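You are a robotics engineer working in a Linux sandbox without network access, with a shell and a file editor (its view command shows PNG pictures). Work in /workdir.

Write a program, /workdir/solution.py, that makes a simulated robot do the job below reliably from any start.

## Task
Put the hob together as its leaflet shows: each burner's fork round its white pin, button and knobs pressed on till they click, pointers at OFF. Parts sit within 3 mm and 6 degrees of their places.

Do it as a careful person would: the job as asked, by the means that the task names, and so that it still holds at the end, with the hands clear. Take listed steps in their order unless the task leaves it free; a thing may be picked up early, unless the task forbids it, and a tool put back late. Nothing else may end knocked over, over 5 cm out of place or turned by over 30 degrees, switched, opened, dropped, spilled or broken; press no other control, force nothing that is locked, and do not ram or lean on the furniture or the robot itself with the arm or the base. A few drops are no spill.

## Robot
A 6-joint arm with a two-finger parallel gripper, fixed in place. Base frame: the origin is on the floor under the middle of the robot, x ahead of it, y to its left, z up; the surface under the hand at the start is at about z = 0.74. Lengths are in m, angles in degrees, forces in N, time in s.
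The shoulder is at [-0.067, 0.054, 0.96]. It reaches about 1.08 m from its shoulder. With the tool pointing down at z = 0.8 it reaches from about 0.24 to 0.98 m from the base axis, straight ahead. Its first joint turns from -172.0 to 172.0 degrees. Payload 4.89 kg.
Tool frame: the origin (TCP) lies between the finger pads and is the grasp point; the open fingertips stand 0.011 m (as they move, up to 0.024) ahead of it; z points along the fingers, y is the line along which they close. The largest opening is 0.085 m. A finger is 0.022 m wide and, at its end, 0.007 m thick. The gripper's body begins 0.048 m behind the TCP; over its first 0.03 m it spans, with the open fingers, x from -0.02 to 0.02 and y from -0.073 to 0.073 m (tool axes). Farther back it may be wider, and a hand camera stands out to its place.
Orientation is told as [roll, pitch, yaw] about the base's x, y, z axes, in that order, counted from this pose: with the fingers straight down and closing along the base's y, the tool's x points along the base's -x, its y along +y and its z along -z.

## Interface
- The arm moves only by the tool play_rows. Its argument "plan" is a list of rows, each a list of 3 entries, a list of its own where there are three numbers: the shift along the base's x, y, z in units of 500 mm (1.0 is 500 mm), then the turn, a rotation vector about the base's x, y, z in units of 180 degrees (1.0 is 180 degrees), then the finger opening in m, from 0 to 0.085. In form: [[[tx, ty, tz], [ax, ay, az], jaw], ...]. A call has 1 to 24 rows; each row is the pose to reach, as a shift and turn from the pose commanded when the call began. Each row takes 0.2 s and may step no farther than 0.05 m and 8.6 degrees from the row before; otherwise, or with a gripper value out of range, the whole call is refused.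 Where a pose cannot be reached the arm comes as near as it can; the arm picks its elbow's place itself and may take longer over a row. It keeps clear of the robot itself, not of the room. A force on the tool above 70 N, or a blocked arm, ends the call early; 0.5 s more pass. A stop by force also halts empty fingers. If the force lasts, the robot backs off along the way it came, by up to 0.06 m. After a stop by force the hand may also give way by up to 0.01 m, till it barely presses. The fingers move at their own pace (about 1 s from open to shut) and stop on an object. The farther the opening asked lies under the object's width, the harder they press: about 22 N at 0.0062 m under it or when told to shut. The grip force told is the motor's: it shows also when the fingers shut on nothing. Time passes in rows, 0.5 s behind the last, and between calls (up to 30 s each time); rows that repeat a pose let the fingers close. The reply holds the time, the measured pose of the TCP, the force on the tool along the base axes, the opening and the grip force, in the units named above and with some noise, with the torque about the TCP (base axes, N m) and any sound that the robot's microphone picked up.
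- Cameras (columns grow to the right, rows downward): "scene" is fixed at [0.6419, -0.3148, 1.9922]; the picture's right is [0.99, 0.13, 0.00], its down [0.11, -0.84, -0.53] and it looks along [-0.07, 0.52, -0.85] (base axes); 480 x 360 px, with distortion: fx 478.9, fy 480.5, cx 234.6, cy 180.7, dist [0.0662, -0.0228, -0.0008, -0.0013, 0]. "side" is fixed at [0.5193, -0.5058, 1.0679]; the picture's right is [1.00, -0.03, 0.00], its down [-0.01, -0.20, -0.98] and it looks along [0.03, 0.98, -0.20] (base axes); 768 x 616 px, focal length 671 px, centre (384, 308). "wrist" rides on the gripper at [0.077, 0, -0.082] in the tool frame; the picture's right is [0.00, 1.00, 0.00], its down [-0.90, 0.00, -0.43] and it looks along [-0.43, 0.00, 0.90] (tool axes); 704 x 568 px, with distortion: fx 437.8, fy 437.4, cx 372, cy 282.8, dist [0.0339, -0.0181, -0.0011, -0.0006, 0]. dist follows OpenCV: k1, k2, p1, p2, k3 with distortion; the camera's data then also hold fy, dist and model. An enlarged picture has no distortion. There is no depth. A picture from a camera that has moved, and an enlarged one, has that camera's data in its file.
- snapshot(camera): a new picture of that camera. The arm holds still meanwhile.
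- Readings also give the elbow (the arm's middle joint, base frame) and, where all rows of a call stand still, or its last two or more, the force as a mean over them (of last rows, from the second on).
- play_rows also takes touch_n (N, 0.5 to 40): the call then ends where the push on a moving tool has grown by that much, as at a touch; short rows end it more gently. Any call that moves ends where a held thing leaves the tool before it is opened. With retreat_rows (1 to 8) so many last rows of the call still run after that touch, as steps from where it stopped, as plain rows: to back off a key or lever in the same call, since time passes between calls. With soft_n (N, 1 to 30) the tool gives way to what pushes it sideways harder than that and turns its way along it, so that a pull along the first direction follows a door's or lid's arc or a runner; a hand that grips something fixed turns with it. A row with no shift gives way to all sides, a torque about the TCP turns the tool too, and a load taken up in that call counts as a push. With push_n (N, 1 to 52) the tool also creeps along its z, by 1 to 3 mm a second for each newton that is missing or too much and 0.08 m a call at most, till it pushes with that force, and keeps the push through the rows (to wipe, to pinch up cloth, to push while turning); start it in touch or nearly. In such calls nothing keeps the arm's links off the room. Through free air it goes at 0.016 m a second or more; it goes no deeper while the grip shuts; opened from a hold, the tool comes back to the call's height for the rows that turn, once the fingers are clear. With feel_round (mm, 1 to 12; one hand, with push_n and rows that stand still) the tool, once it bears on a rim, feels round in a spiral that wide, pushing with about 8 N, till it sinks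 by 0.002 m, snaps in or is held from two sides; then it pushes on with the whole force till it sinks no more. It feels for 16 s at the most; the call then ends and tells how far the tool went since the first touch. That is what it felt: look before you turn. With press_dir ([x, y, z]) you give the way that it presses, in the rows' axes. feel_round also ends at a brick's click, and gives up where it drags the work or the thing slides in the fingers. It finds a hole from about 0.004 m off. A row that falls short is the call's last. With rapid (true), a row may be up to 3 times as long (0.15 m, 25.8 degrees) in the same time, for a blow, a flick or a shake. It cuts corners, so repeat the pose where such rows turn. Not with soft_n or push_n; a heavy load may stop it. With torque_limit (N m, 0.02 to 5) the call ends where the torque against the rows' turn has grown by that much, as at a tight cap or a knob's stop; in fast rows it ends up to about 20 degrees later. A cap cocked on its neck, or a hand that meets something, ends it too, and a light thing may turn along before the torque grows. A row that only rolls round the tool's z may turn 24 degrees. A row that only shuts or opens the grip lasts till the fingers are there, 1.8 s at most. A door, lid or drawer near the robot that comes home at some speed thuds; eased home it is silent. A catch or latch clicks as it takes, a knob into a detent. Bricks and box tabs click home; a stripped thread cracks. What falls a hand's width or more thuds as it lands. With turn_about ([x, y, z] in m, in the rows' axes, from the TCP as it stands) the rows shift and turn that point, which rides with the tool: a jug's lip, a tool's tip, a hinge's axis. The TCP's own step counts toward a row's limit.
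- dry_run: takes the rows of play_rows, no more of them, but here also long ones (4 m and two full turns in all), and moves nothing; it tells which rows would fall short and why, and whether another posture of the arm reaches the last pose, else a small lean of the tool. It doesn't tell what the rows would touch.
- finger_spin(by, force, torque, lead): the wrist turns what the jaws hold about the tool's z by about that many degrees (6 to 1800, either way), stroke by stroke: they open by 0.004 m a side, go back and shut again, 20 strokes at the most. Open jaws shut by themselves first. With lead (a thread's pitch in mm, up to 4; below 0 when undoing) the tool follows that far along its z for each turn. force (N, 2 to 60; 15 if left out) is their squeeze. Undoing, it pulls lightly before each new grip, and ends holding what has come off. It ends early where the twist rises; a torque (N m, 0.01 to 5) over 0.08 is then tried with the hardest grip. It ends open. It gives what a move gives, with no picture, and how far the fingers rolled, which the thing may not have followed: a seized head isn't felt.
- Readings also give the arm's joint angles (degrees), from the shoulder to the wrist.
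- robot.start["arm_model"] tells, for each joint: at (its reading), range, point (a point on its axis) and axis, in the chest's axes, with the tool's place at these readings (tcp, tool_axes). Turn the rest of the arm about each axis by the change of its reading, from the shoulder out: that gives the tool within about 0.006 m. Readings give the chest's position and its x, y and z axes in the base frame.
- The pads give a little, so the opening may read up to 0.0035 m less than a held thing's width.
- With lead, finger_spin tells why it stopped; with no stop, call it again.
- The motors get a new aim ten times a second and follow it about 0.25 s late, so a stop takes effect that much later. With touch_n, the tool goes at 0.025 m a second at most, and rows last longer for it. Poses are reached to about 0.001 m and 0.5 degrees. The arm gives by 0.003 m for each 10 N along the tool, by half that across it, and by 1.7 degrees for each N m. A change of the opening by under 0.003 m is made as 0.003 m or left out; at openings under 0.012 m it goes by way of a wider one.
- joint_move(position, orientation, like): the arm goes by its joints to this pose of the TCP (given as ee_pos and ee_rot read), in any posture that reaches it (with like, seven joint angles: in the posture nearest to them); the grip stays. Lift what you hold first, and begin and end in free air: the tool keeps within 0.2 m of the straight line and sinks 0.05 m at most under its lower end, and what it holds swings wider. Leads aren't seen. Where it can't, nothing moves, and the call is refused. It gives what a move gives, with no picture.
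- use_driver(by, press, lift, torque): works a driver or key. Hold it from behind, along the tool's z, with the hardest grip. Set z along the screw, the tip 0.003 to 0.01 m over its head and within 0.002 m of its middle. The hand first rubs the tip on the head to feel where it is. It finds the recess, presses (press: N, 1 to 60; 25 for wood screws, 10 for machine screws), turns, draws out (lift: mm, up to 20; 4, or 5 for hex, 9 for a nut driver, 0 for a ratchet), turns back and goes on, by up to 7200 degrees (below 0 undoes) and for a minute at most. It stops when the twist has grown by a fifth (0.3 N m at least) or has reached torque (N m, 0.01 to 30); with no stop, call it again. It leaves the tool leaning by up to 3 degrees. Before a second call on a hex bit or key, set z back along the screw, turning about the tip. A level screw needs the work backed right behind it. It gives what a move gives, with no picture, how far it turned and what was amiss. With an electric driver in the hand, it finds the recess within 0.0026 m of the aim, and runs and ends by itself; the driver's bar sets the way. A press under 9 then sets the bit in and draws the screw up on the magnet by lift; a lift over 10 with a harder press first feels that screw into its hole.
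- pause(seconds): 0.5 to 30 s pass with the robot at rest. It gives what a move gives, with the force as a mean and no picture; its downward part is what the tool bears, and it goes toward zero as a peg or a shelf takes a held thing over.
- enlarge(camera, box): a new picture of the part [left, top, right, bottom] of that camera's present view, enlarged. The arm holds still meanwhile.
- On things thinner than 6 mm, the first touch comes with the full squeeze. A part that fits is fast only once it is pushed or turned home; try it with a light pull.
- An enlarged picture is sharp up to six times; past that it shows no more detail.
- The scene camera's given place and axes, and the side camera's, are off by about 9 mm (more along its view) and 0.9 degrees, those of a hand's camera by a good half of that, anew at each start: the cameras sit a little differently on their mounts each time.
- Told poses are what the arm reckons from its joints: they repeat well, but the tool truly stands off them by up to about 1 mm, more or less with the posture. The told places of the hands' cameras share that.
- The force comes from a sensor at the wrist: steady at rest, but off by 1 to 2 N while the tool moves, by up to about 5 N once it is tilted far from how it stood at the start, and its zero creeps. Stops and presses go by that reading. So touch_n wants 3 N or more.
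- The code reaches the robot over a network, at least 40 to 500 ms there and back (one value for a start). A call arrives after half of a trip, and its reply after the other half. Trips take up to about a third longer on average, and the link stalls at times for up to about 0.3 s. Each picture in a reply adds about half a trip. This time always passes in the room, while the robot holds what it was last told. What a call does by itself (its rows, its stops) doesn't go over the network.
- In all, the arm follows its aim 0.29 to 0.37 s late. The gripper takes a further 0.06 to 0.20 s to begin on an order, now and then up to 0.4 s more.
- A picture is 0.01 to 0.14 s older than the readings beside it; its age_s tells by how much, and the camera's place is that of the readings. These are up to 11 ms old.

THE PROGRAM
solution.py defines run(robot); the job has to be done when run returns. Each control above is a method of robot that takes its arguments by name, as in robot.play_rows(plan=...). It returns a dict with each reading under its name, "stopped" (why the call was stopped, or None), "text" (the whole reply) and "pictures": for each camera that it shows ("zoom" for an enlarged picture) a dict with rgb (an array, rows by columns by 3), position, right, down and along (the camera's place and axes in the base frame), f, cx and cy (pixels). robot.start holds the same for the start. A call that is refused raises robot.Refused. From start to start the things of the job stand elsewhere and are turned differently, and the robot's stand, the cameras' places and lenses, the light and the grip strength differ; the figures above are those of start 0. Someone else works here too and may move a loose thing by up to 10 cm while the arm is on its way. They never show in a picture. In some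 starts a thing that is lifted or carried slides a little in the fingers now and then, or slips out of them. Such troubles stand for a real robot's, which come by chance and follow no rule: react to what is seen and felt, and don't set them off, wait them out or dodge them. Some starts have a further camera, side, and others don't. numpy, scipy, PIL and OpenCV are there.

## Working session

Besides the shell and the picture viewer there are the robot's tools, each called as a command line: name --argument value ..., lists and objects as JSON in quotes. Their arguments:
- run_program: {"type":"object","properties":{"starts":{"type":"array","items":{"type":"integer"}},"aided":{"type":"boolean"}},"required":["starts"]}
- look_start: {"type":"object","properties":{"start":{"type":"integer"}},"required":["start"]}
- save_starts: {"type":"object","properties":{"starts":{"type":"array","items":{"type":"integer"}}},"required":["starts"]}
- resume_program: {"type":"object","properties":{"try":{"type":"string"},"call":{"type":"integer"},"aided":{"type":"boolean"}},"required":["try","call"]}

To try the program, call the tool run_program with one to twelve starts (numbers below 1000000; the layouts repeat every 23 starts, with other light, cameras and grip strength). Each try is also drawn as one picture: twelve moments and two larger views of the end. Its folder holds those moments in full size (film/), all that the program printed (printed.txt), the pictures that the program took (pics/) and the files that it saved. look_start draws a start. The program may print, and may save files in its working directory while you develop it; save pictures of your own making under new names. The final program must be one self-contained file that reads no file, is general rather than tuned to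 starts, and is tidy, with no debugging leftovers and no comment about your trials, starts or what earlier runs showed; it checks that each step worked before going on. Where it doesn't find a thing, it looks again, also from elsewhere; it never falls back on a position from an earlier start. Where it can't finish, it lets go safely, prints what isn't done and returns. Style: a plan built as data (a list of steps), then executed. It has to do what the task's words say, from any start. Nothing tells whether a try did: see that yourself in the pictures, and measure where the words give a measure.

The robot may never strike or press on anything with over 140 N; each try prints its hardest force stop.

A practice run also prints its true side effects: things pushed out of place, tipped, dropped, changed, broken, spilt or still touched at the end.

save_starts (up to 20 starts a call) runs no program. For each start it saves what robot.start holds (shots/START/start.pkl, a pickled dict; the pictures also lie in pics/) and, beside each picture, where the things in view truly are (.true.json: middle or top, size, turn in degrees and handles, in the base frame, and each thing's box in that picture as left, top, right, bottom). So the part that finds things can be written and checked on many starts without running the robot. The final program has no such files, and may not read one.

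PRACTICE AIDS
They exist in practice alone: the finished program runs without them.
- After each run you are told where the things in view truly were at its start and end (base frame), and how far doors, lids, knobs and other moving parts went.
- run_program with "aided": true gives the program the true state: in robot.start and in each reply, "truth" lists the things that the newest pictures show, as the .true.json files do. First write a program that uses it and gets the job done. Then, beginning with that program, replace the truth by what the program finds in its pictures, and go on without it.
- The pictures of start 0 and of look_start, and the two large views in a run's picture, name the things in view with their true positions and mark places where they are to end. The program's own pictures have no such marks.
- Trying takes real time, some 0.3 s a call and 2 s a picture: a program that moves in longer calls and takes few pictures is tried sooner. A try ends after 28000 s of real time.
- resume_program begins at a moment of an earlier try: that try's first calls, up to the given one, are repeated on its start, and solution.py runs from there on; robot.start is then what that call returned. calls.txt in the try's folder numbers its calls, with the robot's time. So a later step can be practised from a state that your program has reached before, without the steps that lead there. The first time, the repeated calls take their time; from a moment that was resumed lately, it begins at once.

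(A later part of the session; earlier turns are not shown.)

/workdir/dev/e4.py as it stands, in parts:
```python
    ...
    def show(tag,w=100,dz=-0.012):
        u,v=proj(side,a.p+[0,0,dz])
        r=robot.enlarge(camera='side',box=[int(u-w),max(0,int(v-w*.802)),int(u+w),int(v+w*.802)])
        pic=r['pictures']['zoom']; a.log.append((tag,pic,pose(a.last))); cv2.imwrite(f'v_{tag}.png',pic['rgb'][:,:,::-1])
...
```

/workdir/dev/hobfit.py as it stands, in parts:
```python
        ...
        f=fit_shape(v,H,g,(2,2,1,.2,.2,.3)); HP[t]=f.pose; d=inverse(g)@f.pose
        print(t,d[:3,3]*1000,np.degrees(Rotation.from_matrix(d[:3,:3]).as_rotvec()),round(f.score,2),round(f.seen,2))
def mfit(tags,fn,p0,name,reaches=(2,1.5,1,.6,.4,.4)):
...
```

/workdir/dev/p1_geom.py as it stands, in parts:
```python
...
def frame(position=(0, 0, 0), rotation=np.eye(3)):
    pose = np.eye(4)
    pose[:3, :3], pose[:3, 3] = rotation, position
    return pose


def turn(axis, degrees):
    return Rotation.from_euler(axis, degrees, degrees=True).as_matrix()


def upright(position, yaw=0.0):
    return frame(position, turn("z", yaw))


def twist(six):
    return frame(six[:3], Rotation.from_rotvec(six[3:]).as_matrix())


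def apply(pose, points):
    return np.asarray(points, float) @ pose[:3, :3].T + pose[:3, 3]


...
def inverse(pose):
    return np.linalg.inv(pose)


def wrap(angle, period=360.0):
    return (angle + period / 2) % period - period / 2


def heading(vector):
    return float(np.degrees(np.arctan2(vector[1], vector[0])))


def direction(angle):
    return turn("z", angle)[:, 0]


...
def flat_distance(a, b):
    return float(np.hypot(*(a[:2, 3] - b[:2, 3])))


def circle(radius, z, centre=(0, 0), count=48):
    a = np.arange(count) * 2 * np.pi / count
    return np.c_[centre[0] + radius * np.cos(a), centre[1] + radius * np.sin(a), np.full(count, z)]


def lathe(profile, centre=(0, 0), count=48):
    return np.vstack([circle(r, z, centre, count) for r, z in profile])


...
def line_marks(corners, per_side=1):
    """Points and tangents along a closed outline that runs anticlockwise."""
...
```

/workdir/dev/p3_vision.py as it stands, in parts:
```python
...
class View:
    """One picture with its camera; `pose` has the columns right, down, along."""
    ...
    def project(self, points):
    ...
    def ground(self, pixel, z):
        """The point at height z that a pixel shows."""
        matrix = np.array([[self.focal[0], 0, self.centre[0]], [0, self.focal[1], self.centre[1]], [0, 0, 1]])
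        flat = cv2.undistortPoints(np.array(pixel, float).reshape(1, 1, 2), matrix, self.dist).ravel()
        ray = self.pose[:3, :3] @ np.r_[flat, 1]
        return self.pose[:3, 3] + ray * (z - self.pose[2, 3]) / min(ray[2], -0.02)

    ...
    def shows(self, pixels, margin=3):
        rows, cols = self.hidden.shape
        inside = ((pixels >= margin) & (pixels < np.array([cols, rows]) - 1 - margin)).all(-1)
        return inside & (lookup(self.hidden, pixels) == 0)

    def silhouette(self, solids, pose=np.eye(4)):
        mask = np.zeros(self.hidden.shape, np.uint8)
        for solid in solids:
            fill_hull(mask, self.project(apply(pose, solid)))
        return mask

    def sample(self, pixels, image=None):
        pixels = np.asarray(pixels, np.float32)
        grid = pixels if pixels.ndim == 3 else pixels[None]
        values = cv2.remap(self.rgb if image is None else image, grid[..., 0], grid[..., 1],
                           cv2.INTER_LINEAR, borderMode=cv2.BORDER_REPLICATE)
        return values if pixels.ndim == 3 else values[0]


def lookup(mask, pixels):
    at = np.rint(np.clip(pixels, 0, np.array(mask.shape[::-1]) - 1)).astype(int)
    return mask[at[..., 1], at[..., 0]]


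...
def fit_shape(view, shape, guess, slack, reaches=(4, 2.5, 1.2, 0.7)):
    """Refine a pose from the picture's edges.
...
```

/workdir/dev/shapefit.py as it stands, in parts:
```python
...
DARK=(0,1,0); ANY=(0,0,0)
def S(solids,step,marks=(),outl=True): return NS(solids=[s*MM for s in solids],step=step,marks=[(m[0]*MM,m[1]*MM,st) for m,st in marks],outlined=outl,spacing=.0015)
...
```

```bash
cd /workdir; cat > dev/col.py <<'E'
import sys,pickle,json
exec(open('dev/p1_geom.py').read()+open('dev/p3_vision.py').read())
np.set_printoptions(precision=2,suppress=True,linewidth=200)
ims=[]
for s in range(23):
    d=pickle.load(open(f'shots/{s}/start.pkl','rb')); T=json.load(open(f'shots/{s}/pics/000_scene.true.json'))['things']
    h=[t for t in T if 'table' in t['name']][0]; c=np.array(h['centre']); 
    b=min([h['yaw']+90*k for k in range(4)],key=lambda a:abs(wrap(a-heading(c-[.06,0,0])))); F=upright([c[0],c[1],0],b)
    v=View(d['pictures']['wrist']); g=v.rgb; m=(g[...,1]>g[...,0]*1.02)&(g[...,1]>g[...,2]*1.15)&(g[...,1]>60)
    t=np.median(g[m],0) if m.sum()>100 else np.ones(3)
    P=np.array([apply(inverse(F),x['centre'])[:2] for x in T if 'pan' in x['name']]); Q=np.array([apply(inverse(F),x['centre'])[:2] for x in T])
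    print(s,t,t/t[1],'back',wrap(b),round(wrap(b-heading(c-[.06,0,0]))),P.ravel(),Q.min(0),Q.max(0))
    ims.append(cv2.resize(d['pictures']['wrist']['rgb'],(264,213),interpolation=cv2.INTER_AREA))
ims.append(ims[0]*0)
cv2.imwrite('pics/a.png',np.vstack([np.hstack(ims[i:i+6]) for i in range(0,24,6)])[:,:,::-1])
E
python3 dev/col.py
cat > dev/t.py <<'E'
exec(open('dev/hobfit.py').read().split("hv=[")[0].replace("print(t,d","(t,d"))
hv=[f'hob{i}' for i in range(9)]
mfit(hv+['bL0','bL1','bR0','bR1','knobL0','btn0','knobR0'],lambda p:S([lathe([(p[4],0),(p[0],p[1])],(sx*p[2]+a*p[3],b*p[3]),16) for sx in(-1,1) for a in (-1,1) for b in (-1,1)],DARK),[9.1,4.3,88,49.5,9],'sock',(1,.6,.4))
for n,x in (('bL',-88),('bR',88)):
    mfit([n+'0',n+'1']+hv,lambda p:S([],ANY,[(line_marks(circle(p[2],p[3],p[:2],40)),ANY)],False),[x,0,25 if x<0 else 31,10.5],'cup',(1,.6,.4))
E
python3 dev/t.py
```

```text
0 [128. 147.  99.] [0.87 1.   0.67] back 42.0 -3 [ 0.08  0.42  0.09 -0.28] [-0.25 -0.43] [0.09 0.44]
1 [145. 163. 116.] [0.89 1.   0.71] back 36.0 -19 [-0.09  0.38  0.08 -0.36] [-0.25 -0.51] [0.08 0.44]
2 [158. 181. 133.] [0.87 1.   0.73] back 49.0 -14 [ 0.02  0.32 -0.03 -0.49] [-0.27 -0.56] [0.05 0.41]
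3 [140. 160. 111.] [0.88 1.   0.69] back 41.0 -12 [ 0.03  0.38  0.02 -0.36] [-0.23 -0.43] [0.06 0.38]
4 [127. 145. 100.] [0.88 1.   0.69] back 42.0 -14 [ 0.08  0.34  0.13 -0.34] [-0.24 -0.48] [0.13 0.39]
5 [151. 179. 133.] [0.84 1.   0.74] back 44.0 -2 [ 0.02  0.4   0.02 -0.34] [-0.24 -0.36] [0.04 0.4 ]
6 [107. 134. 103.] [0.8  1.   0.77] back 54.0 -2 [ 0.12  0.36 -0.02 -0.39] [-0.28 -0.39] [0.12 0.45]
7 [147. 165. 119.] [0.89 1.   0.72] back 45.0 -10 [ 0.1   0.32  0.1  -0.29] [-0.21 -0.33] [0.1  0.45]
8 [125. 145. 103.] [0.86 1.   0.71] back 45.0 -2 [ 0.1   0.31  0.07 -0.33] [-0.23 -0.38] [0.1  0.47]
9 [126. 152. 113.] [0.83 1.   0.74] back 38.0 -25 [-0.01  0.36  0.05 -0.4 ] [-0.24 -0.4 ] [0.05 0.43]
10 [122. 138.  99.] [0.88 1.   0.72] back 43.0 -6 [ 0.11  0.31  0.13 -0.3 ] [-0.21 -0.46] [0.13 0.5 ]
11 [150. 172. 124.] [0.87 1.   0.72] back 44.0 -8 [ 0.08  0.46  0.1  -0.28] [-0.25 -0.43] [0.1  0.49]
12 [146. 175. 128.] [0.83 1.   0.73] back 49.0 -3 [ 0.08  0.42  0.17 -0.35] [-0.22 -0.35] [0.17 0.45]
13 [152. 181. 140.] [0.84 1.   0.77] back 42.0 -12 [ 0.12  0.31  0.12 -0.31] [-0.22 -0.46] [0.12 0.33]
14 [163. 183. 134.] [0.89 1.   0.73] back 52.0 -2 [ 0.1   0.42  0.07 -0.28] [-0.29 -0.35] [0.1  0.42]
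15 [178. 201. 149.] [0.89 1.   0.74] back 43.0 -15 [ 0.09  0.42  0.09 -0.43] [-0.22 -0.43] [0.09 0.42]
16 [158. 184. 139.] [0.86 1.   0.76] back 45.0 -11 [ 0.13  0.31  0.04 -0.35] [-0.19 -0.39] [0.13 0.42]
17 [135. 157. 115.] [0.86 1.   0.73] back 46.0 -5 [ 0.13  0.36  0.17 -0.32] [-0.24 -0.41] [0.17 0.42]
18 [147. 170. 124.] [0.86 1.   0.73] back 46.0 -11 [ 0.18  0.31  0.05 -0.33] [-0.23 -0.5 ] [0.18 0.45]
19 [191. 218. 158.] [0.88 1.   0.72] back 35.0 -23 [ 0.03  0.31  0.1  -0.34] [-0.29 -0.53] [0.1  0.39]
20 [148. 165. 118.] [0.9  1.   0.72] back 43.0 -19 [ 0.01  0.31  0.08 -0.35] [-0.22 -0.39] [0.08 0.45]
21 [118. 139. 101.] [0.85 1.   0.73] back 42.0 -14 [-0.02  0.24  0.05 -0.45] [-0.25 -0.45] [0.05 0.42]
22 [157. 185. 141.] [0.85 1.   0.76] back 47.0 -8 [ 0.13  0.3   0.09 -0.39] [-0.2 -0.4] [0.13 0.43]
sock [ 9.02  4.55 88.   49.47  9.55] 0.23046443555812035
cup [-87.77  -0.24  24.87  11.76] 0.746902029770377
cup [87.92 -0.3  30.75 11.57] 0.8870273359039729
```

View /workdir/pics/a.png

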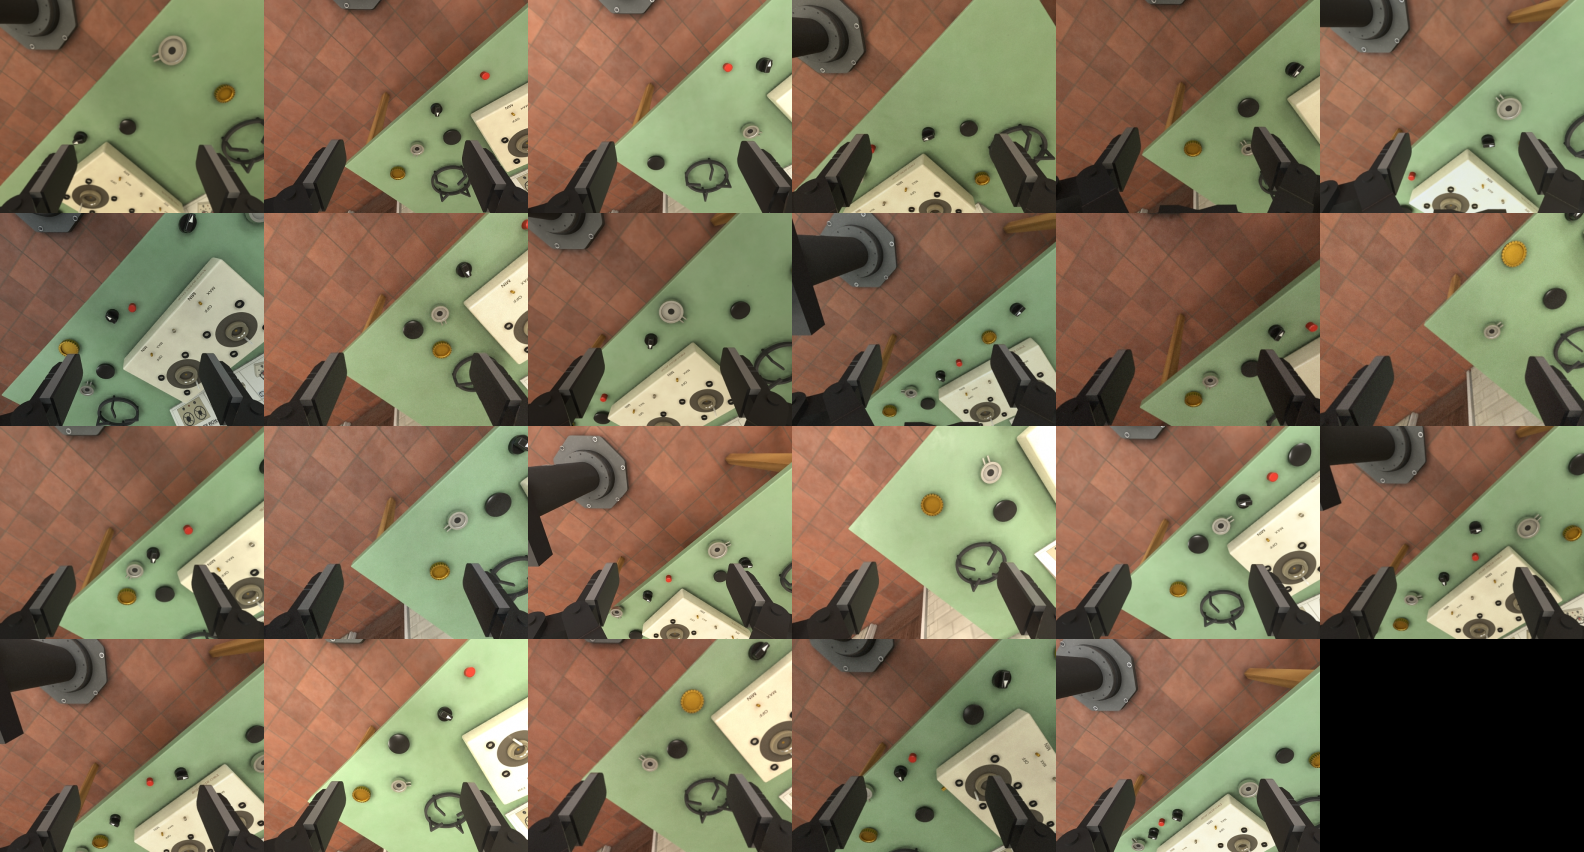

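```bash
cd /workdir; cat > dev/p2_models.py <<'E'

# ------------------------------------------------- shapes (written in mm)

# Colour steps met when an edge is crossed outwards, as weights of red, green and blue.
DARK_INSIDE = (0, 1, 0)
LIGHT_INSIDE = (0, -1, 0)
RED_INSIDE = (-0.6, 1, 0)
BRASS_INSIDE = (-0.5, 0, 1)
ANY_CHANGE = (0, 0, 0)


class Shape:
    """Convex solids, whose joint outline is looked for, and marks drawn on them."""

    def __init__(self, solids, step=None, marks=(), spacing=1.5):
        self.solids = [s * MM for s in solids]
        self.outlined = step is not None
        self.step = step
        self.marks = [(points * MM, tangents * MM, kind) for (points, tangents), kind in marks]
        self.spacing = spacing * MM


@dataclass(eq=False)
class Kind:
    """A kind of part. Its origin is the middle of its underside; x is its fork, pointer or arm."""
    name: str
    family: str
    shape: Shape
    hub: Shape              # the round portion alone
    radius: float
    height: float
    colour: str
    patch: tuple            # height, then the rings that show the colour and those that don't
    width: float            # between the fingers
    band: tuple             # heights between which the fingers may bear
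    period: float = 0.0     # the turn after which it looks the same; 0 if round
    probes: tuple = None    # points that tell its turn: inside, beside, colour weights
    grip_radius: float = 0.0

    def __post_init__(self):
        self.radius, self.height, self.width = self.radius * MM, self.height * MM, self.width * MM
        self.band, self.grip_radius = tuple(z * MM for z in self.band), self.grip_radius * MM


def burner_base(name, r):
    body = [lathe([(r, 9), (r, 21.5)]), lathe([(r - 10.3, 0), (r - 10.3, 9)], count=24)]
    rims = [(line_marks(circle(r, 21.5, count=64)), ANY_CHANGE), (line_marks(circle(8, 16.7, count=32)), DARK_INSIDE)]
    prongs = []
    for a, b in ((3.85, 7), (-7, -3.85)):
        points, tangents = line_marks([(r + 5, a, 16.5), (r + 13.7, a, 16.5), (r + 13.7, b, 16.5), (r + 5, b, 16.5)], 5)
        keep = points[:, 0] > r + 5.1
        prongs.append(((points[keep], tangents[keep]), ANY_CHANGE))
    fork = box((r - 2, r + 14), (-7, 7), (9, 16.5))
    along = (r + 7, r + 9, r + 11, r + 13)
    probes = box(along, (-5.4, 5.4), (16.5,)), box(along, (-10.5, 0, 10.5), (16.5,)), (1, -0.6, 0)
    return Kind(name, "base", Shape(body + [fork], None, rims + prongs), Shape(body, None, rims), r, 21.5,
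                "dark", (17, [(0, 7)], [(10, 16)]), 2 * r, (11, 21.5), 360, probes)


def flame_ring(name, r):
    shape = Shape([lathe([(r, 4.75), (r, 16)])], BRASS_INSIDE)
    return Kind(name, "ring", shape, shape, r, 16, "brass", (12, [(0, r - 2)], [(r + 3, r + 7)]), 2 * r, (6.3, 16))


def burner_cap(name, r):
    shape = Shape([lathe([(r, 4), (r, 11.4), (0.7 * r, 12.5), (0.3 * r, 13.3)])], DARK_INSIDE)
    return Kind(name, "cap", shape, shape, r, 13.5, "dark", (9, [(r - 12, r - 1)], [(r + 3, r + 8)]), 2 * r, (3, 11.4))


def igniter_button():
    shape = Shape([lathe([(10, 0), (10, 15), (8, 17)], count=32)], RED_INSIDE, spacing=1.0)
    return Kind("igniter button", "button", shape, shape, 10, 17, "red", (9, [(0, 9)], [(15, 20)]), 20, (4, 15))


def hob_knob():
    disc = lathe([(17.55, 0), (17.55, 10.4), (16, 12)])
    bar = np.vstack([box((-15.5 + a, 15.5 - a), (-5.9 + b, 5.9 - b), (12, 27.4 - c))
                     for a, b, c in ((0, 1.5, 1.5), (1.5, 0, 1.5), (1.5, 1.5, 0), (0.65, 0.65, 0.65))])
    pointer = line_marks([(14, 0, 27.4), (0.9, 3.8, 27.4), (0.9, -3.8, 27.4)], 8)
    probes = box((3, 5, 7, 9), (-1, 1), (27.4,)), box((-9, -5, -2), (-2, 2), (27.4,)), (0, 1, 0)
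    return Kind("knob", "knob", Shape([disc, bar], DARK_INSIDE, [(pointer, LIGHT_INSIDE)]),
                Shape([disc], DARK_INSIDE), 17.5, 27.4, "dark", (8, [(0, 16)], [(23, 29)]), 12, (13, 26), 360, probes)


def pan_support():
    count = 36
    rims = lathe([(66, 9.7), (66, 19.7), (74.2, 9.7), (74.2, 19.7)], count=count).reshape(4, count, 3)
    ring = [np.vstack([rims[:, k], rims[:, (k + 1) % count]]) for k in range(count)]
    arm = [box((26.3, 74.2), (-2.7, 2.7), (44.3, 52.3)), box((65.8, 74.2), (-2.7, 2.7), (19.7, 52.3)),
           lathe([(3.2, 0), (4.2, 1), (4.2, 9.7)], (70, 0), 12)]
    quarters = [turn("z", 90 * k).T for k in range(4)]
    along = np.arange(30, 62, 4)
    probes = (np.vstack([box(along, (0,), (48,)) @ q for q in quarters]),
              np.vstack([box(along, (-12, 12), (48,)) @ q for q in quarters]), (0, -1, 0))
    shape = Shape(ring + [solid @ q for q in quarters for solid in arm], DARK_INSIDE, spacing=3.5)
    return Kind("pan support", "support", shape, Shape(ring, DARK_INSIDE, spacing=3.5), 74.2, 52.3, "dark",
                (15, [(67, 73)], [(54, 60), (81, 86)]), 6, (41, 52.3), 90, probes, grip_radius=41)


SMALL_BASE, LARGE_BASE = burner_base("small burner base", 23), burner_base("large burner base", 29)
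SMALL_RING, LARGE_RING = flame_ring("small flame ring", 22), flame_ring("large flame ring", 28)
SMALL_CAP, LARGE_CAP = burner_cap("small burner cap", 23), burner_cap("large burner cap", 29)
BUTTON, KNOB, SUPPORT = igniter_button(), hob_knob(), pan_support()
KINDS = (SMALL_BASE, LARGE_BASE, SMALL_RING, LARGE_RING, SMALL_CAP, LARGE_CAP, BUTTON, KNOB, SUPPORT)

# The hob's origin is on its top, midway between the burners; y points to the pins and to OFF.
TABLE_Z = 0.74
HOB_HEIGHT = 0.055
HOB_X, HOB_Y = (-180, 180), (-155, 85)
SMALL, LARGE, CONTROLS = -88, 88, -123
DISCS = ((SMALL, 49), (LARGE, 55))
SOCKETS = [(x + a, b) for x in (SMALL, LARGE) for a in (-49.5, 49.5) for b in (-49.5, 49.5)]
POSTS = ([((SMALL, 0), 25, 11.5), ((LARGE, 0), 31, 11.5), ((SMALL, 32), 2.5, 31), ((LARGE, 38), 2.5, 31),
          ((SMALL, CONTROLS), 3, 10), ((0, CONTROLS), 4, 9), ((LARGE, CONTROLS), 3, 10)]
         + [(at, 9.5, 4.6) for at in SOCKETS])
HOB = Shape([lathe([(9.5, 0), (9.05, 4.55)], at, 24) for at in SOCKETS], DARK_INSIDE,
            [(line_marks(circle(r, 0, (x, 0), 72)), DARK_INSIDE) for x, r in DISCS], spacing=3.0)
HOB_BODY = box(HOB_X, HOB_Y, (-HOB_HEIGHT / MM, 0)) * MM

FULLY_OPEN = 0.085


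def fingertip(opening):
    """How far the fingertips stand ahead of the TCP; they swing on a link."""
    return np.sqrt(0.057 ** 2 - (opening / 2 - 0.006) ** 2) - 0.0329


def gripper_solids(opening, margin=0.0):
    """Pads, fingers, knuckles and body, in the tool frame."""
    tip, inner, m = fingertip(opening) / MM + margin, opening / 2 / MM, margin
    solids = [box((-20, 20), (-40, 40), (-48, -90))]
    for side in (1, -1):
        pad = box((-11 - m, 11 + m), (inner - m, inner + 7.5 + m), (tip, tip - 38))
        finger = box((-8 - m, 8 + m), (inner, inner + 12.5 + m), (tip - 6, tip - 42))
        knuckle = np.vstack([box((-15 - m, 15 + m), (inner - m, inner + 14), (tip - 37,)),
                             box((-15 - m, 15 + m), (inner + 31 + m,), (tip - 43,)),
                             box((-20, 20), (6, 64 + inner / 4), (-70,))])
        solids += [solid * (1, side, 1) for solid in (pad, finger, knuckle)]
    return [solid * MM for solid in solids]


def gripper_points(opening):
    """Points all over the gripper and its camera, for clearance checks."""
    solids = gripper_solids(opening) + [box((70, 110), (-18, 18), (-70, -110)) * MM, box((-56,), (-18, 18), (-72,)) * MM]
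    shares = np.linspace(0, 1, 5)[:, None, None]
    points = []
    for solid in solids:
        first, second = np.triu_indices(len(solid), 1)
        points.append((solid[first] * shares + solid[second] * (1 - shares)).reshape(-1, 3))
    return np.unique(np.vstack(points).round(4), axis=0)

E
cat > dev/p4_find.py <<'E'

def top_view(view, centre, half, pitch, image=None):
    """The picture laid flat on the level of `centre`; also where it is valid, and each cell's place."""
    steps = np.arange(-half, half + pitch / 2, pitch)
    x, y = np.meshgrid(steps, steps)
    places = np.stack([x, y, 0 * x], -1) + centre
    pixels = view.project(places)
    ahead = (places - view.pose[:3, 3]) @ view.pose[:3, 2] > 0.03
    return view.sample(pixels, image), view.shows(pixels) & ahead, places


def hob_template(yaw, pitch):
    """Brightness of the hob's top and of the table round it, centred on the hob's origin."""
    steps = np.arange(-0.21, 0.21 + pitch / 2, pitch) / MM
    x, y = np.moveaxis(np.stack(np.meshgrid(steps, steps), -1) @ turn("z", yaw)[:2, :2], -1, 0)
    shade = np.where((abs(x) < HOB_X[1]) & (y > HOB_Y[0]) & (y < HOB_Y[1]), 1.0, 0.55)
    for at, r in DISCS:
        shade[np.hypot(x - at, y) < r] = 0.2
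    for at in SOCKETS:
        shade[np.hypot(x - at[0], y - at[1]) < 9.5] = 0.2
    return cv2.GaussianBlur(shade.astype(np.float32), (0, 0), 1.0)


def spot_hob(view, centre, half, pitch):
    """The likeliest pose of the hob within `half` of a point, and how well it matches."""
    red = np.ascontiguousarray(view.rgb[..., 0])
    flat, valid, places = top_view(view, np.r_[centre[:2], TABLE_Z + HOB_HEIGHT], half + 0.21, pitch, red)
    if valid.sum() < 100:
        return None, 0.0
    flat[~valid] = np.median(flat[valid])
    flat += np.random.default_rng(0).normal(0, 3, flat.shape).astype(np.float32)

    def match(yaw):
        template = hob_template(yaw, pitch)
        _, score, _, (col, row) = cv2.minMaxLoc(cv2.matchTemplate(flat, template, cv2.TM_CCOEFF_NORMED))
        middle = (len(template) - 1) // 2
        return score, yaw, tuple(places[row + middle, col + middle])

    rough = max(match(yaw) for yaw in range(0, 360, 6))[1]
    score, yaw, at = max(match(rough + d) for d in range(-4, 5))
    return upright(at, yaw), score


def colour_masks(view):
    """Where the picture is dark, brass, red or table, judged against the table's own brightness."""
    rgb = cv2.GaussianBlur(view.rgb, (0, 0), 0.8) + 2
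    r, g, b = np.moveaxis(rgb, -1, 0)
    table = (r < 0.96 * g) & (b < 0.92 * g) & (b > 0.45 * g) & (g > 45)
    if table.mean() > 0.02:
        r, b = r * 0.86 / np.median((r / g)[table]), b * 0.73 / np.median((b / g)[table])
    small = (rgb.shape[1] // 8, rgb.shape[0] // 8)
    light, share = (cv2.GaussianBlur(cv2.resize(a, small, interpolation=cv2.INTER_AREA), (0, 0), 8)
                    for a in (g * table, table.astype(np.float32)))
    usual = np.median(g[table]) if table.mean() > 0.02 else 0.75 * np.percentile(g, 75)
    level = g / cv2.resize((light + 0.02 * usual) / (share + 0.02), rgb.shape[1::-1])
    green = (r < 0.94 * g) & (b > 0.45 * g)
    return {"dark": ((level < 0.62) & ~green & (r < 1.4 * g) & (b > 0.55 * g)) | ((level < 0.24) & (r < 1.8 * g)),
            "brass": (b < 0.52 * g) & (r > 0.95 * g) & (r < 2.1 * g),
            "red": r > 2.1 * g,
            "table": green & (level > 0.24)}


def ring_kernel(rings, pitch, size):
    steps = np.arange(-size, size + 1) * pitch / MM
    radius = np.hypot(*np.meshgrid(steps, steps))
    kernel = sum(((radius >= a) & (radius <= b)).astype(np.float32) for a, b in rings)
    return kernel / kernel.sum()


def patches(view, masks, kind, level, centre, half, least=0.42):
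    """Places on a level where the kind's patch of colour shows, best first."""
    pitch = 2 * MM
    z, inside, outside = kind.patch
    flat, valid, places = top_view(view, np.r_[centre[:2], level + z * MM], half, pitch,
                                   masks[kind.colour].astype(np.float32))
    flat[~valid] = 0.3
    size = int(outside[-1][1] * MM / pitch) + 1
    match = cv2.filter2D(flat, -1, ring_kernel(inside, pitch, size) - ring_kernel(outside, pitch, size))
    peaks = np.argwhere((match >= cv2.dilate(match, np.ones((15, 15), np.uint8))) & (match > least))
    found = []
    for row, col in sorted(peaks, key=lambda at: -match[tuple(at)]):
        at = places[row, col] - UP * z * MM
        if all(np.linalg.norm(at - other) > 0.015 for other in found):
            found.append(at)
    return found[:8]


def find_turn(view, kind, pose):
    """Turn a pose about its own axis to where the fork, pointer or arms show."""
    inside, beside, weights = kind.probes

    def contrast(yaw):
        turned = pose @ upright((0, 0, 0), yaw)
        shades = [view.sample(view.project(apply(turned, points * MM))) @ weights for points in (inside, beside)]
        return shades[0].mean() - shades[1].mean()

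    return pose @ upright((0, 0, 0), max(np.arange(0, kind.period, 3), key=contrast))


FLAT = (6, 6, 0.4, 0.2, 0.2, 8)
FREE = (5, 5, 4, 6, 6, 8)


def fit_part(view, kind, guess, slack=FLAT):
    """Fit a part of unknown turn near a guessed place."""
    fit = fit_shape(view, kind.hub, guess, slack, (5, 3, 1.5))
    if fit.score < 0.25:
        return fit
    start = find_turn(view, kind, fit.pose) if kind.period else fit.pose
    return fit_shape(view, kind.shape, start, slack, (2.5, 1.5, 0.8))


def census(view, level, kinds=KINDS):
    """The parts that lie flat on the table in a picture, as (kind, fit)."""
    masks = colour_masks(view)
    height = view.pose[2, 3] - level
    centre, half = view.ground(view.centre, level), min(1.15 * height + 0.05, 0.6)
    rated = []
    for kind in kinds:
        for at in patches(view, masks, kind, level, centre, half):
            around = view.project(at + circle(kind.radius + 0.012, kind.height / 2))
            shown = view.shows(around)
            if shown.mean() < 0.4 or lookup(masks["table"], around[shown]).mean() < 0.3:
                continue
            fit = fit_part(view, kind, upright(at))
            if fit.score > 0.55 and fit.seen > 0.5:
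                rated.append((fit.score + 0.2 * (kind is LARGE_BASE), kind, fit))
    found = []
    for _, kind, fit in sorted(rated, key=lambda entry: -entry[0]):
        if all(flat_distance(fit.pose, f.pose) > 0.6 * min(kind.radius + k.radius, 0.04) for k, f in found):
            found.append((kind, fit))
    return found

E
cat > dev/p5_arm.py <<'E'

# --------------------------------------------------------------------- arm

TOOL_DOWN = np.diag([-1.0, 1.0, -1.0])
JOINTS = [0, 1, 3, 4, 5, 6]


class Trouble(Exception):
    """An attempt went wrong."""


class Dropped(Trouble):
    """The held part has left the fingers."""


def tool_pose(position, yaw, tilt=0.0):
    """Fingers down, camera behind them as seen along `yaw`; `tilt` swings the fingers forward."""
    return frame(position, turn("z", yaw) @ turn("y", -tilt) @ TOOL_DOWN)


def tool_yaw(pose):
    return heading(pose[:3, 1]) - 90


def rotation_vector(matrix):
    return Rotation.from_matrix(matrix).as_rotvec()


class Chain:
    """The arm's kinematics; joint angles are in radians."""

    def __init__(self, start):
        model = start["arm_model"]
        chest = frame(start["chest position"], np.array(start["chest axes"]).T)
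        self.at = np.radians(model["at"])[JOINTS]
        self.limits = np.radians(model["range"])[JOINTS]
        self.points = apply(chest, model["point"])[JOINTS]
        axes = np.array(model["axis"])[JOINTS] @ chest[:3, :3].T
        self.axes = axes / np.linalg.norm(axes, axis=1)[:, None]
        self.tool = chest @ frame(model["tcp"], Rotation.from_matrix(np.array(model["tool_axes"]).T).as_matrix())
        self.foot = self.points[0] * (1, 1, 0)

    def forward(self, joints):
        """The tool's pose, and the point and axis of each joint."""
        moved, points, axes = np.eye(4), [], []
        for point, axis, angle in zip(self.points, self.axes, joints - self.at):
            points.append(moved[:3, :3] @ point + moved[:3, 3])
            axes.append(moved[:3, :3] @ axis)
            rotation = cv2.Rodrigues(axis * angle)[0]
            moved = moved @ frame(point - rotation @ point, rotation)
        return moved @ self.tool, np.array(points), np.array(axes)

    def solve(self, pose, seed=None):
        """Joint angles for a pose, or None if it isn't reached with room to spare."""
        if seed is None:
            bearing = heading(pose[:3, 3] - self.foot) - 10
            seed = np.radians([bearing, 30, 80, 110, 90, wrap(bearing - tool_yaw(pose))])
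        joints = seed.copy()
        for _ in range(30):
            tool, points, axes = self.forward(joints)
            miss = np.r_[pose[:3, 3] - tool[:3, 3], cv2.Rodrigues(pose[:3, :3] @ tool[:3, :3].T)[0].ravel()]
            if np.abs(miss).max() < 1e-4:
                break
            slopes = np.vstack([np.cross(axes, tool[:3, 3] - points).T, axes.T])
            step = np.linalg.solve(slopes.T @ slopes + 1e-5 * np.eye(6), slopes.T @ miss)
            joints = joints + step * min(1.0, 0.35 / np.abs(step).max())
        else:
            return None
        room = np.degrees(np.minimum(joints - self.limits[:, 0], self.limits[:, 1] - joints))
        return joints if room.min() > 2 and room[2] > 8 else None

    def strain(self, pose):
        """How awkward a pose is: 0 is easy, infinity is out of reach."""
        joints = self.solve(pose)
        if joints is None:
            return np.inf
        elbow, wrist = np.degrees(joints[[2, 5]])
        if not 17 < elbow < 145 or abs(wrist) > 167:
            return np.inf
        return max(0.0, 32 - elbow) / 15 + (wrist / 150) ** 2


class Arm:
    """Moves and pictures in the calibrated frame; the robot's own readings are called `told`."""

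    def __init__(self, robot):
        self.robot = robot
        self.chain = Chain(robot.start)
        self.mount, self.offsets = np.zeros(6), np.zeros(6)
        self.jaw = FULLY_OPEN
        self.sounds = ""
        self.read(robot.start)
        self.camera = inverse(self.told) @ View(robot.start["pictures"]["wrist"]).told

    def read(self, reply):
        rotation = Rotation.from_euler("xyz", reply["ee_rot"], degrees=True).as_matrix()
        self.told = frame(reply["ee_pos"], rotation @ TOOL_DOWN)
        self.joints = np.radians(reply["joint angles"])[JOINTS]
        self.opening = reply["gripper_width"]
        self.force = np.array(reply.get("mean force", reply["force"]), float)
        self.sounds += str(reply.get("heard", ""))
        return reply

    def correction(self, joints):
        """What turns a told pose into the true one at these joint angles."""
        return self.chain.forward(joints + self.offsets)[0] @ inverse(self.chain.forward(joints)[0])

    @property
    def pose(self):
        return self.correction(self.joints) @ self.told

    def place_view(self, view):
        view.pose = self.correction(view.joints) @ view.told @ twist(self.mount)

    def look(self):
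        """A wrist picture, with the gripper marked as hiding what is behind it."""
        view = View(self.robot.snapshot(camera="wrist")["pictures"]["wrist"])
        self.told = view.told @ inverse(self.camera)
        view.joints, view.hand = self.joints, self.pose
        self.place_view(view)
        view.hidden = view.silhouette(gripper_solids(self.opening, 1.2), view.hand)
        return view

    def play(self, poses, **options):
        """Go through true poses, a row each. Returns why the arm stopped early, or None."""
        joints, aims = self.joints, []
        for pose in poses:
            solved = self.chain.solve(pose, joints)
            joints = joints if solved is None else solved
            aims.append(inverse(self.correction(joints)) @ pose)
        origin = self.told
        while aims:
            batch, aims = aims[:20], aims[20:]
            rows = [[((aim[:3, 3] - origin[:3, 3]) / 0.5).tolist(),
                     (rotation_vector(aim[:3, :3] @ origin[:3, :3].T) / np.pi).tolist(), float(self.jaw)] for aim in batch]
            reply = self.read(self.robot.play_rows(plan=rows, **options))
            if "left the tool" in reply["text"]:
                raise Dropped("the part left the fingers")
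            if "out of reach" in reply["text"]:
                raise Trouble("the arm fell short")
            if reply["stopped"]:
                return reply["stopped"]
            origin = batch[-1]
        return None

    def path(self, target, speed, bow=0.0):
        """Poses from here to the target, easing in and out; `bow` bends the way towards the robot."""
        start = self.pose
        end_joints = self.chain.solve(target)
        yaws = [tool_yaw(start), tool_yaw(target)]
        for k, joints in enumerate((self.joints, self.joints if end_joints is None else end_joints)):
            about = np.degrees(joints[0] - joints[5])
            yaws[k] = about + wrap(yaws[k] - about)
        leans = [turn("z", -yaw) @ pose[:3, :3] for yaw, pose in zip(yaws, (start, target))]
        swing = rotation_vector(leans[1] @ leans[0].T)
        shift = target[:3, 3] - start[:3, 3]
        rows = max((np.linalg.norm(shift) + 2 * bow) / speed,
                   (abs(yaws[1] - yaws[0]) + np.degrees(np.linalg.norm(swing))) / 7.5)
        count = int(np.ceil(rows)) + (2 if rows > 1.5 else 1)
        pace = np.minimum(np.minimum(np.arange(1, count + 1), np.arange(count, 0, -1)), 3.0)
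        poses = []
        for share in np.cumsum(pace) / pace.sum():
            at = start[:3, 3] + share * shift
            at = at - bow * np.sin(np.pi * share) * direction(heading(at - self.chain.foot))
            rotation = turn("z", yaws[0] + share * (yaws[1] - yaws[0])) @ cv2.Rodrigues(swing * share)[0] @ leans[0]
            poses.append(frame(at, rotation))
        return poses

    def reaches(self, poses):
        joints = self.joints
        for pose in poses:
            joints = self.chain.solve(pose, joints)
            if joints is None:
                return False
        return True

    def move(self, target, speed=0.035):
        """A move through free air."""
        ways = (self.path(target, speed, bow) for bow in (0.0, 0.04, 0.08, 0.14, 0.2))
        poses = next((way for way in ways if self.reaches(way[:-1])), None) or self.path(target, speed)
        if self.play(poses):
            raise Trouble("the arm met something")

    def probe(self, target, force, **options):
        """Go slowly towards the target; True if a touch ended the move."""
        return self.play(self.path(target, 0.005), touch_n=force, **options) is not None

    def set_jaw(self, opening):
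        self.jaw = float(np.clip(opening, 0.0, FULLY_OPEN))
        self.read(self.robot.play_rows(plan=[[[0, 0, 0], [0, 0, 0], self.jaw]] * 2))

    def calibrate(self, sightings, hob):
        """Find the camera's mount, the joints' offsets and the hob's pose from (view, edges) pairs."""
        spread = np.r_[[5 * MM] * 3, np.radians([0.6] * 3), np.radians([0.3] * 5)]

        def adopt(x):
            self.mount, self.offsets = x[:6] * spread[:6], np.r_[x[6:11] * spread[6:], 0.0]
            for view, _ in sightings:
                self.place_view(view)
            return upright(hob[:3, 3] + x[11:14] * MM, heading(hob[:3, 0]) + x[14])

        def misses(x):
            pose = adopt(x)
            pixels = [((view.project(apply(pose, points)) - found) * normals).sum(1)
                      for view, (points, normals, found) in sightings]
            tool = self.chain.forward(sightings[0][0].joints)[0][:3, 3]
            slip = apply(self.correction(sightings[0][0].joints), tool) - tool
            return np.concatenate(pixels + [x[:11], slip / MM, [(pose[2, 3] - TABLE_Z - HOB_HEIGHT) / (2 * MM)]])

        start = np.r_[np.r_[self.mount, self.offsets[:5]] / spread, np.zeros(4)]
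        return adopt(least_squares(misses, start, max_nfev=25).x)

E
cat > dev/p6_scene.py <<'E'

# ------------------------------------------------------------------- scene

@dataclass(eq=False)
class Part:
    kind: Kind
    pose: np.ndarray


@dataclass
class Scene:
    """What is known to stand where."""
    foot: np.ndarray
    hob: np.ndarray = None
    loose: list = field(default_factory=list)
    fitted: list = field(default_factory=list)      # parts with poses in the hob's frame

    @property
    def table(self):
        return self.hob[2, 3] - HOB_HEIGHT

    @property
    def middle(self):
        return apply(self.hob, HOB_BODY.mean(0) * (1, 1, 0))

    @property
    def back(self):
        """The heading, square to the hob, that leads away from the robot to the leaflet."""
        bearing = heading(self.middle - self.foot)
        return bearing + wrap(heading(self.hob[:3, 0]) - bearing, 90)

    def on_hob(self, point, margin=0.0):
        x, y, _ = apply(inverse(self.hob), point) / MM
        return abs(x) < HOB_X[1] + margin / MM and HOB_Y[0] - margin / MM < y < HOB_Y[1] + margin / MM

    def parts(self):
        return self.loose + [Part(part.kind, self.hob @ part.pose) for part in self.fitted]

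    def pillars(self, skip=None):
        """Everything but the hob's body as upright cylinders: x, y, radius, top."""
        rows = [(*apply(self.hob, np.r_[at, 0] * MM)[:2], r * MM, self.hob[2, 3] + h * MM) for at, r, h in POSTS]
        for part in self.parts():
            kind, (x, y, z) = part.kind, part.pose[:3, 3]
            if part is not skip:
                rows.append((x, y, kind.radius, z + kind.height))
                if kind.family == "base":
                    rows.append((*apply(part.pose, (kind.radius + 0.007, 0, 0))[:2], 0.009, z + 0.0165))
        return np.array(rows)

    def ceiling(self):
        """The height above which there is nothing but the leaflet."""
        return self.pillars()[:, 3].max()

    def clearance(self, points, skip=None):
        """The least distance of the points from the hob and from the parts."""
        pillars = self.pillars(skip)
        aside = np.linalg.norm(points[:, None, :2] - pillars[:, :2], axis=2) - pillars[:, 2]
        above = points[:, 2, None] - pillars[:, 3]
        local = apply(inverse(self.hob), points)
        outside = np.maximum(HOB_BODY.min(0) - local, local - HOB_BODY.max(0))
        return min(np.hypot(np.maximum(aside, 0), np.maximum(above, 0)).min(),
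                   np.linalg.norm(np.maximum(outside, 0), axis=1).min())

    def leaflet_clearance(self, points):
        """The least distance from the room behind the hob in which the leaflet leans."""
        table = inverse(upright(self.middle * (1, 1, 0) + UP * self.table, self.back))
        depth, side, height = apply(table, points).T
        foot = apply(table @ self.hob, HOB_BODY)[:, 0].max()
        return np.max([(foot - depth) * 0.92 + height * 0.39, np.abs(side) - 0.27, height - 0.28], axis=0).min()

    def hide(self, view, body=False):
        """Mark what the fitted parts, and the hob's body if asked, cover in a picture."""
        for part in self.fitted:
            view.hidden |= view.silhouette(part.kind.shape.solids, self.hob @ part.pose)
        if body:
            view.hidden |= view.silhouette([HOB_BODY], self.hob)

    def update(self, view):
        """Take the loose parts in a picture into account; those that have gone are forgotten."""
        hidden = view.hidden.copy()
        self.scene_hidden = hidden
        self.hide(view, body=True)
        seen = [Part(kind, fit.pose) for kind, fit in census(view, self.table) if not self.on_hob(fit.pose[:3, 3])]
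        kept = []
        for part in self.loose:
            rim = view.project(apply(part.pose, circle(part.kind.radius + 0.004, part.kind.height / 2)))
            replaced = any(flat_distance(part.pose, new.pose) < 0.02 for new in seen)
            if not replaced and (view.shows(rim).mean() < 0.9 or self.on_hob(part.pose[:3, 3])):
                kept.append(part)
        view.hidden = hidden
        self.loose = []
        for part in seen + kept:
            if sum(other.kind is part.kind for other in self.loose) < self.expected(part.kind):
                self.loose.append(part)
        return seen

    def expected(self, kind):
        """How many of a kind are still to be fitted."""
        return sum(step.kind is kind for step in PLAN) - sum(part.kind is kind for part in self.fitted)

    def missing(self):
        return [kind for kind in KINDS if sum(part.kind is kind for part in self.loose) < self.expected(kind)]

E
sed -i '/self.scene_hidden = hidden/d' dev/p6_scene.py
```

```text
(no output)
```

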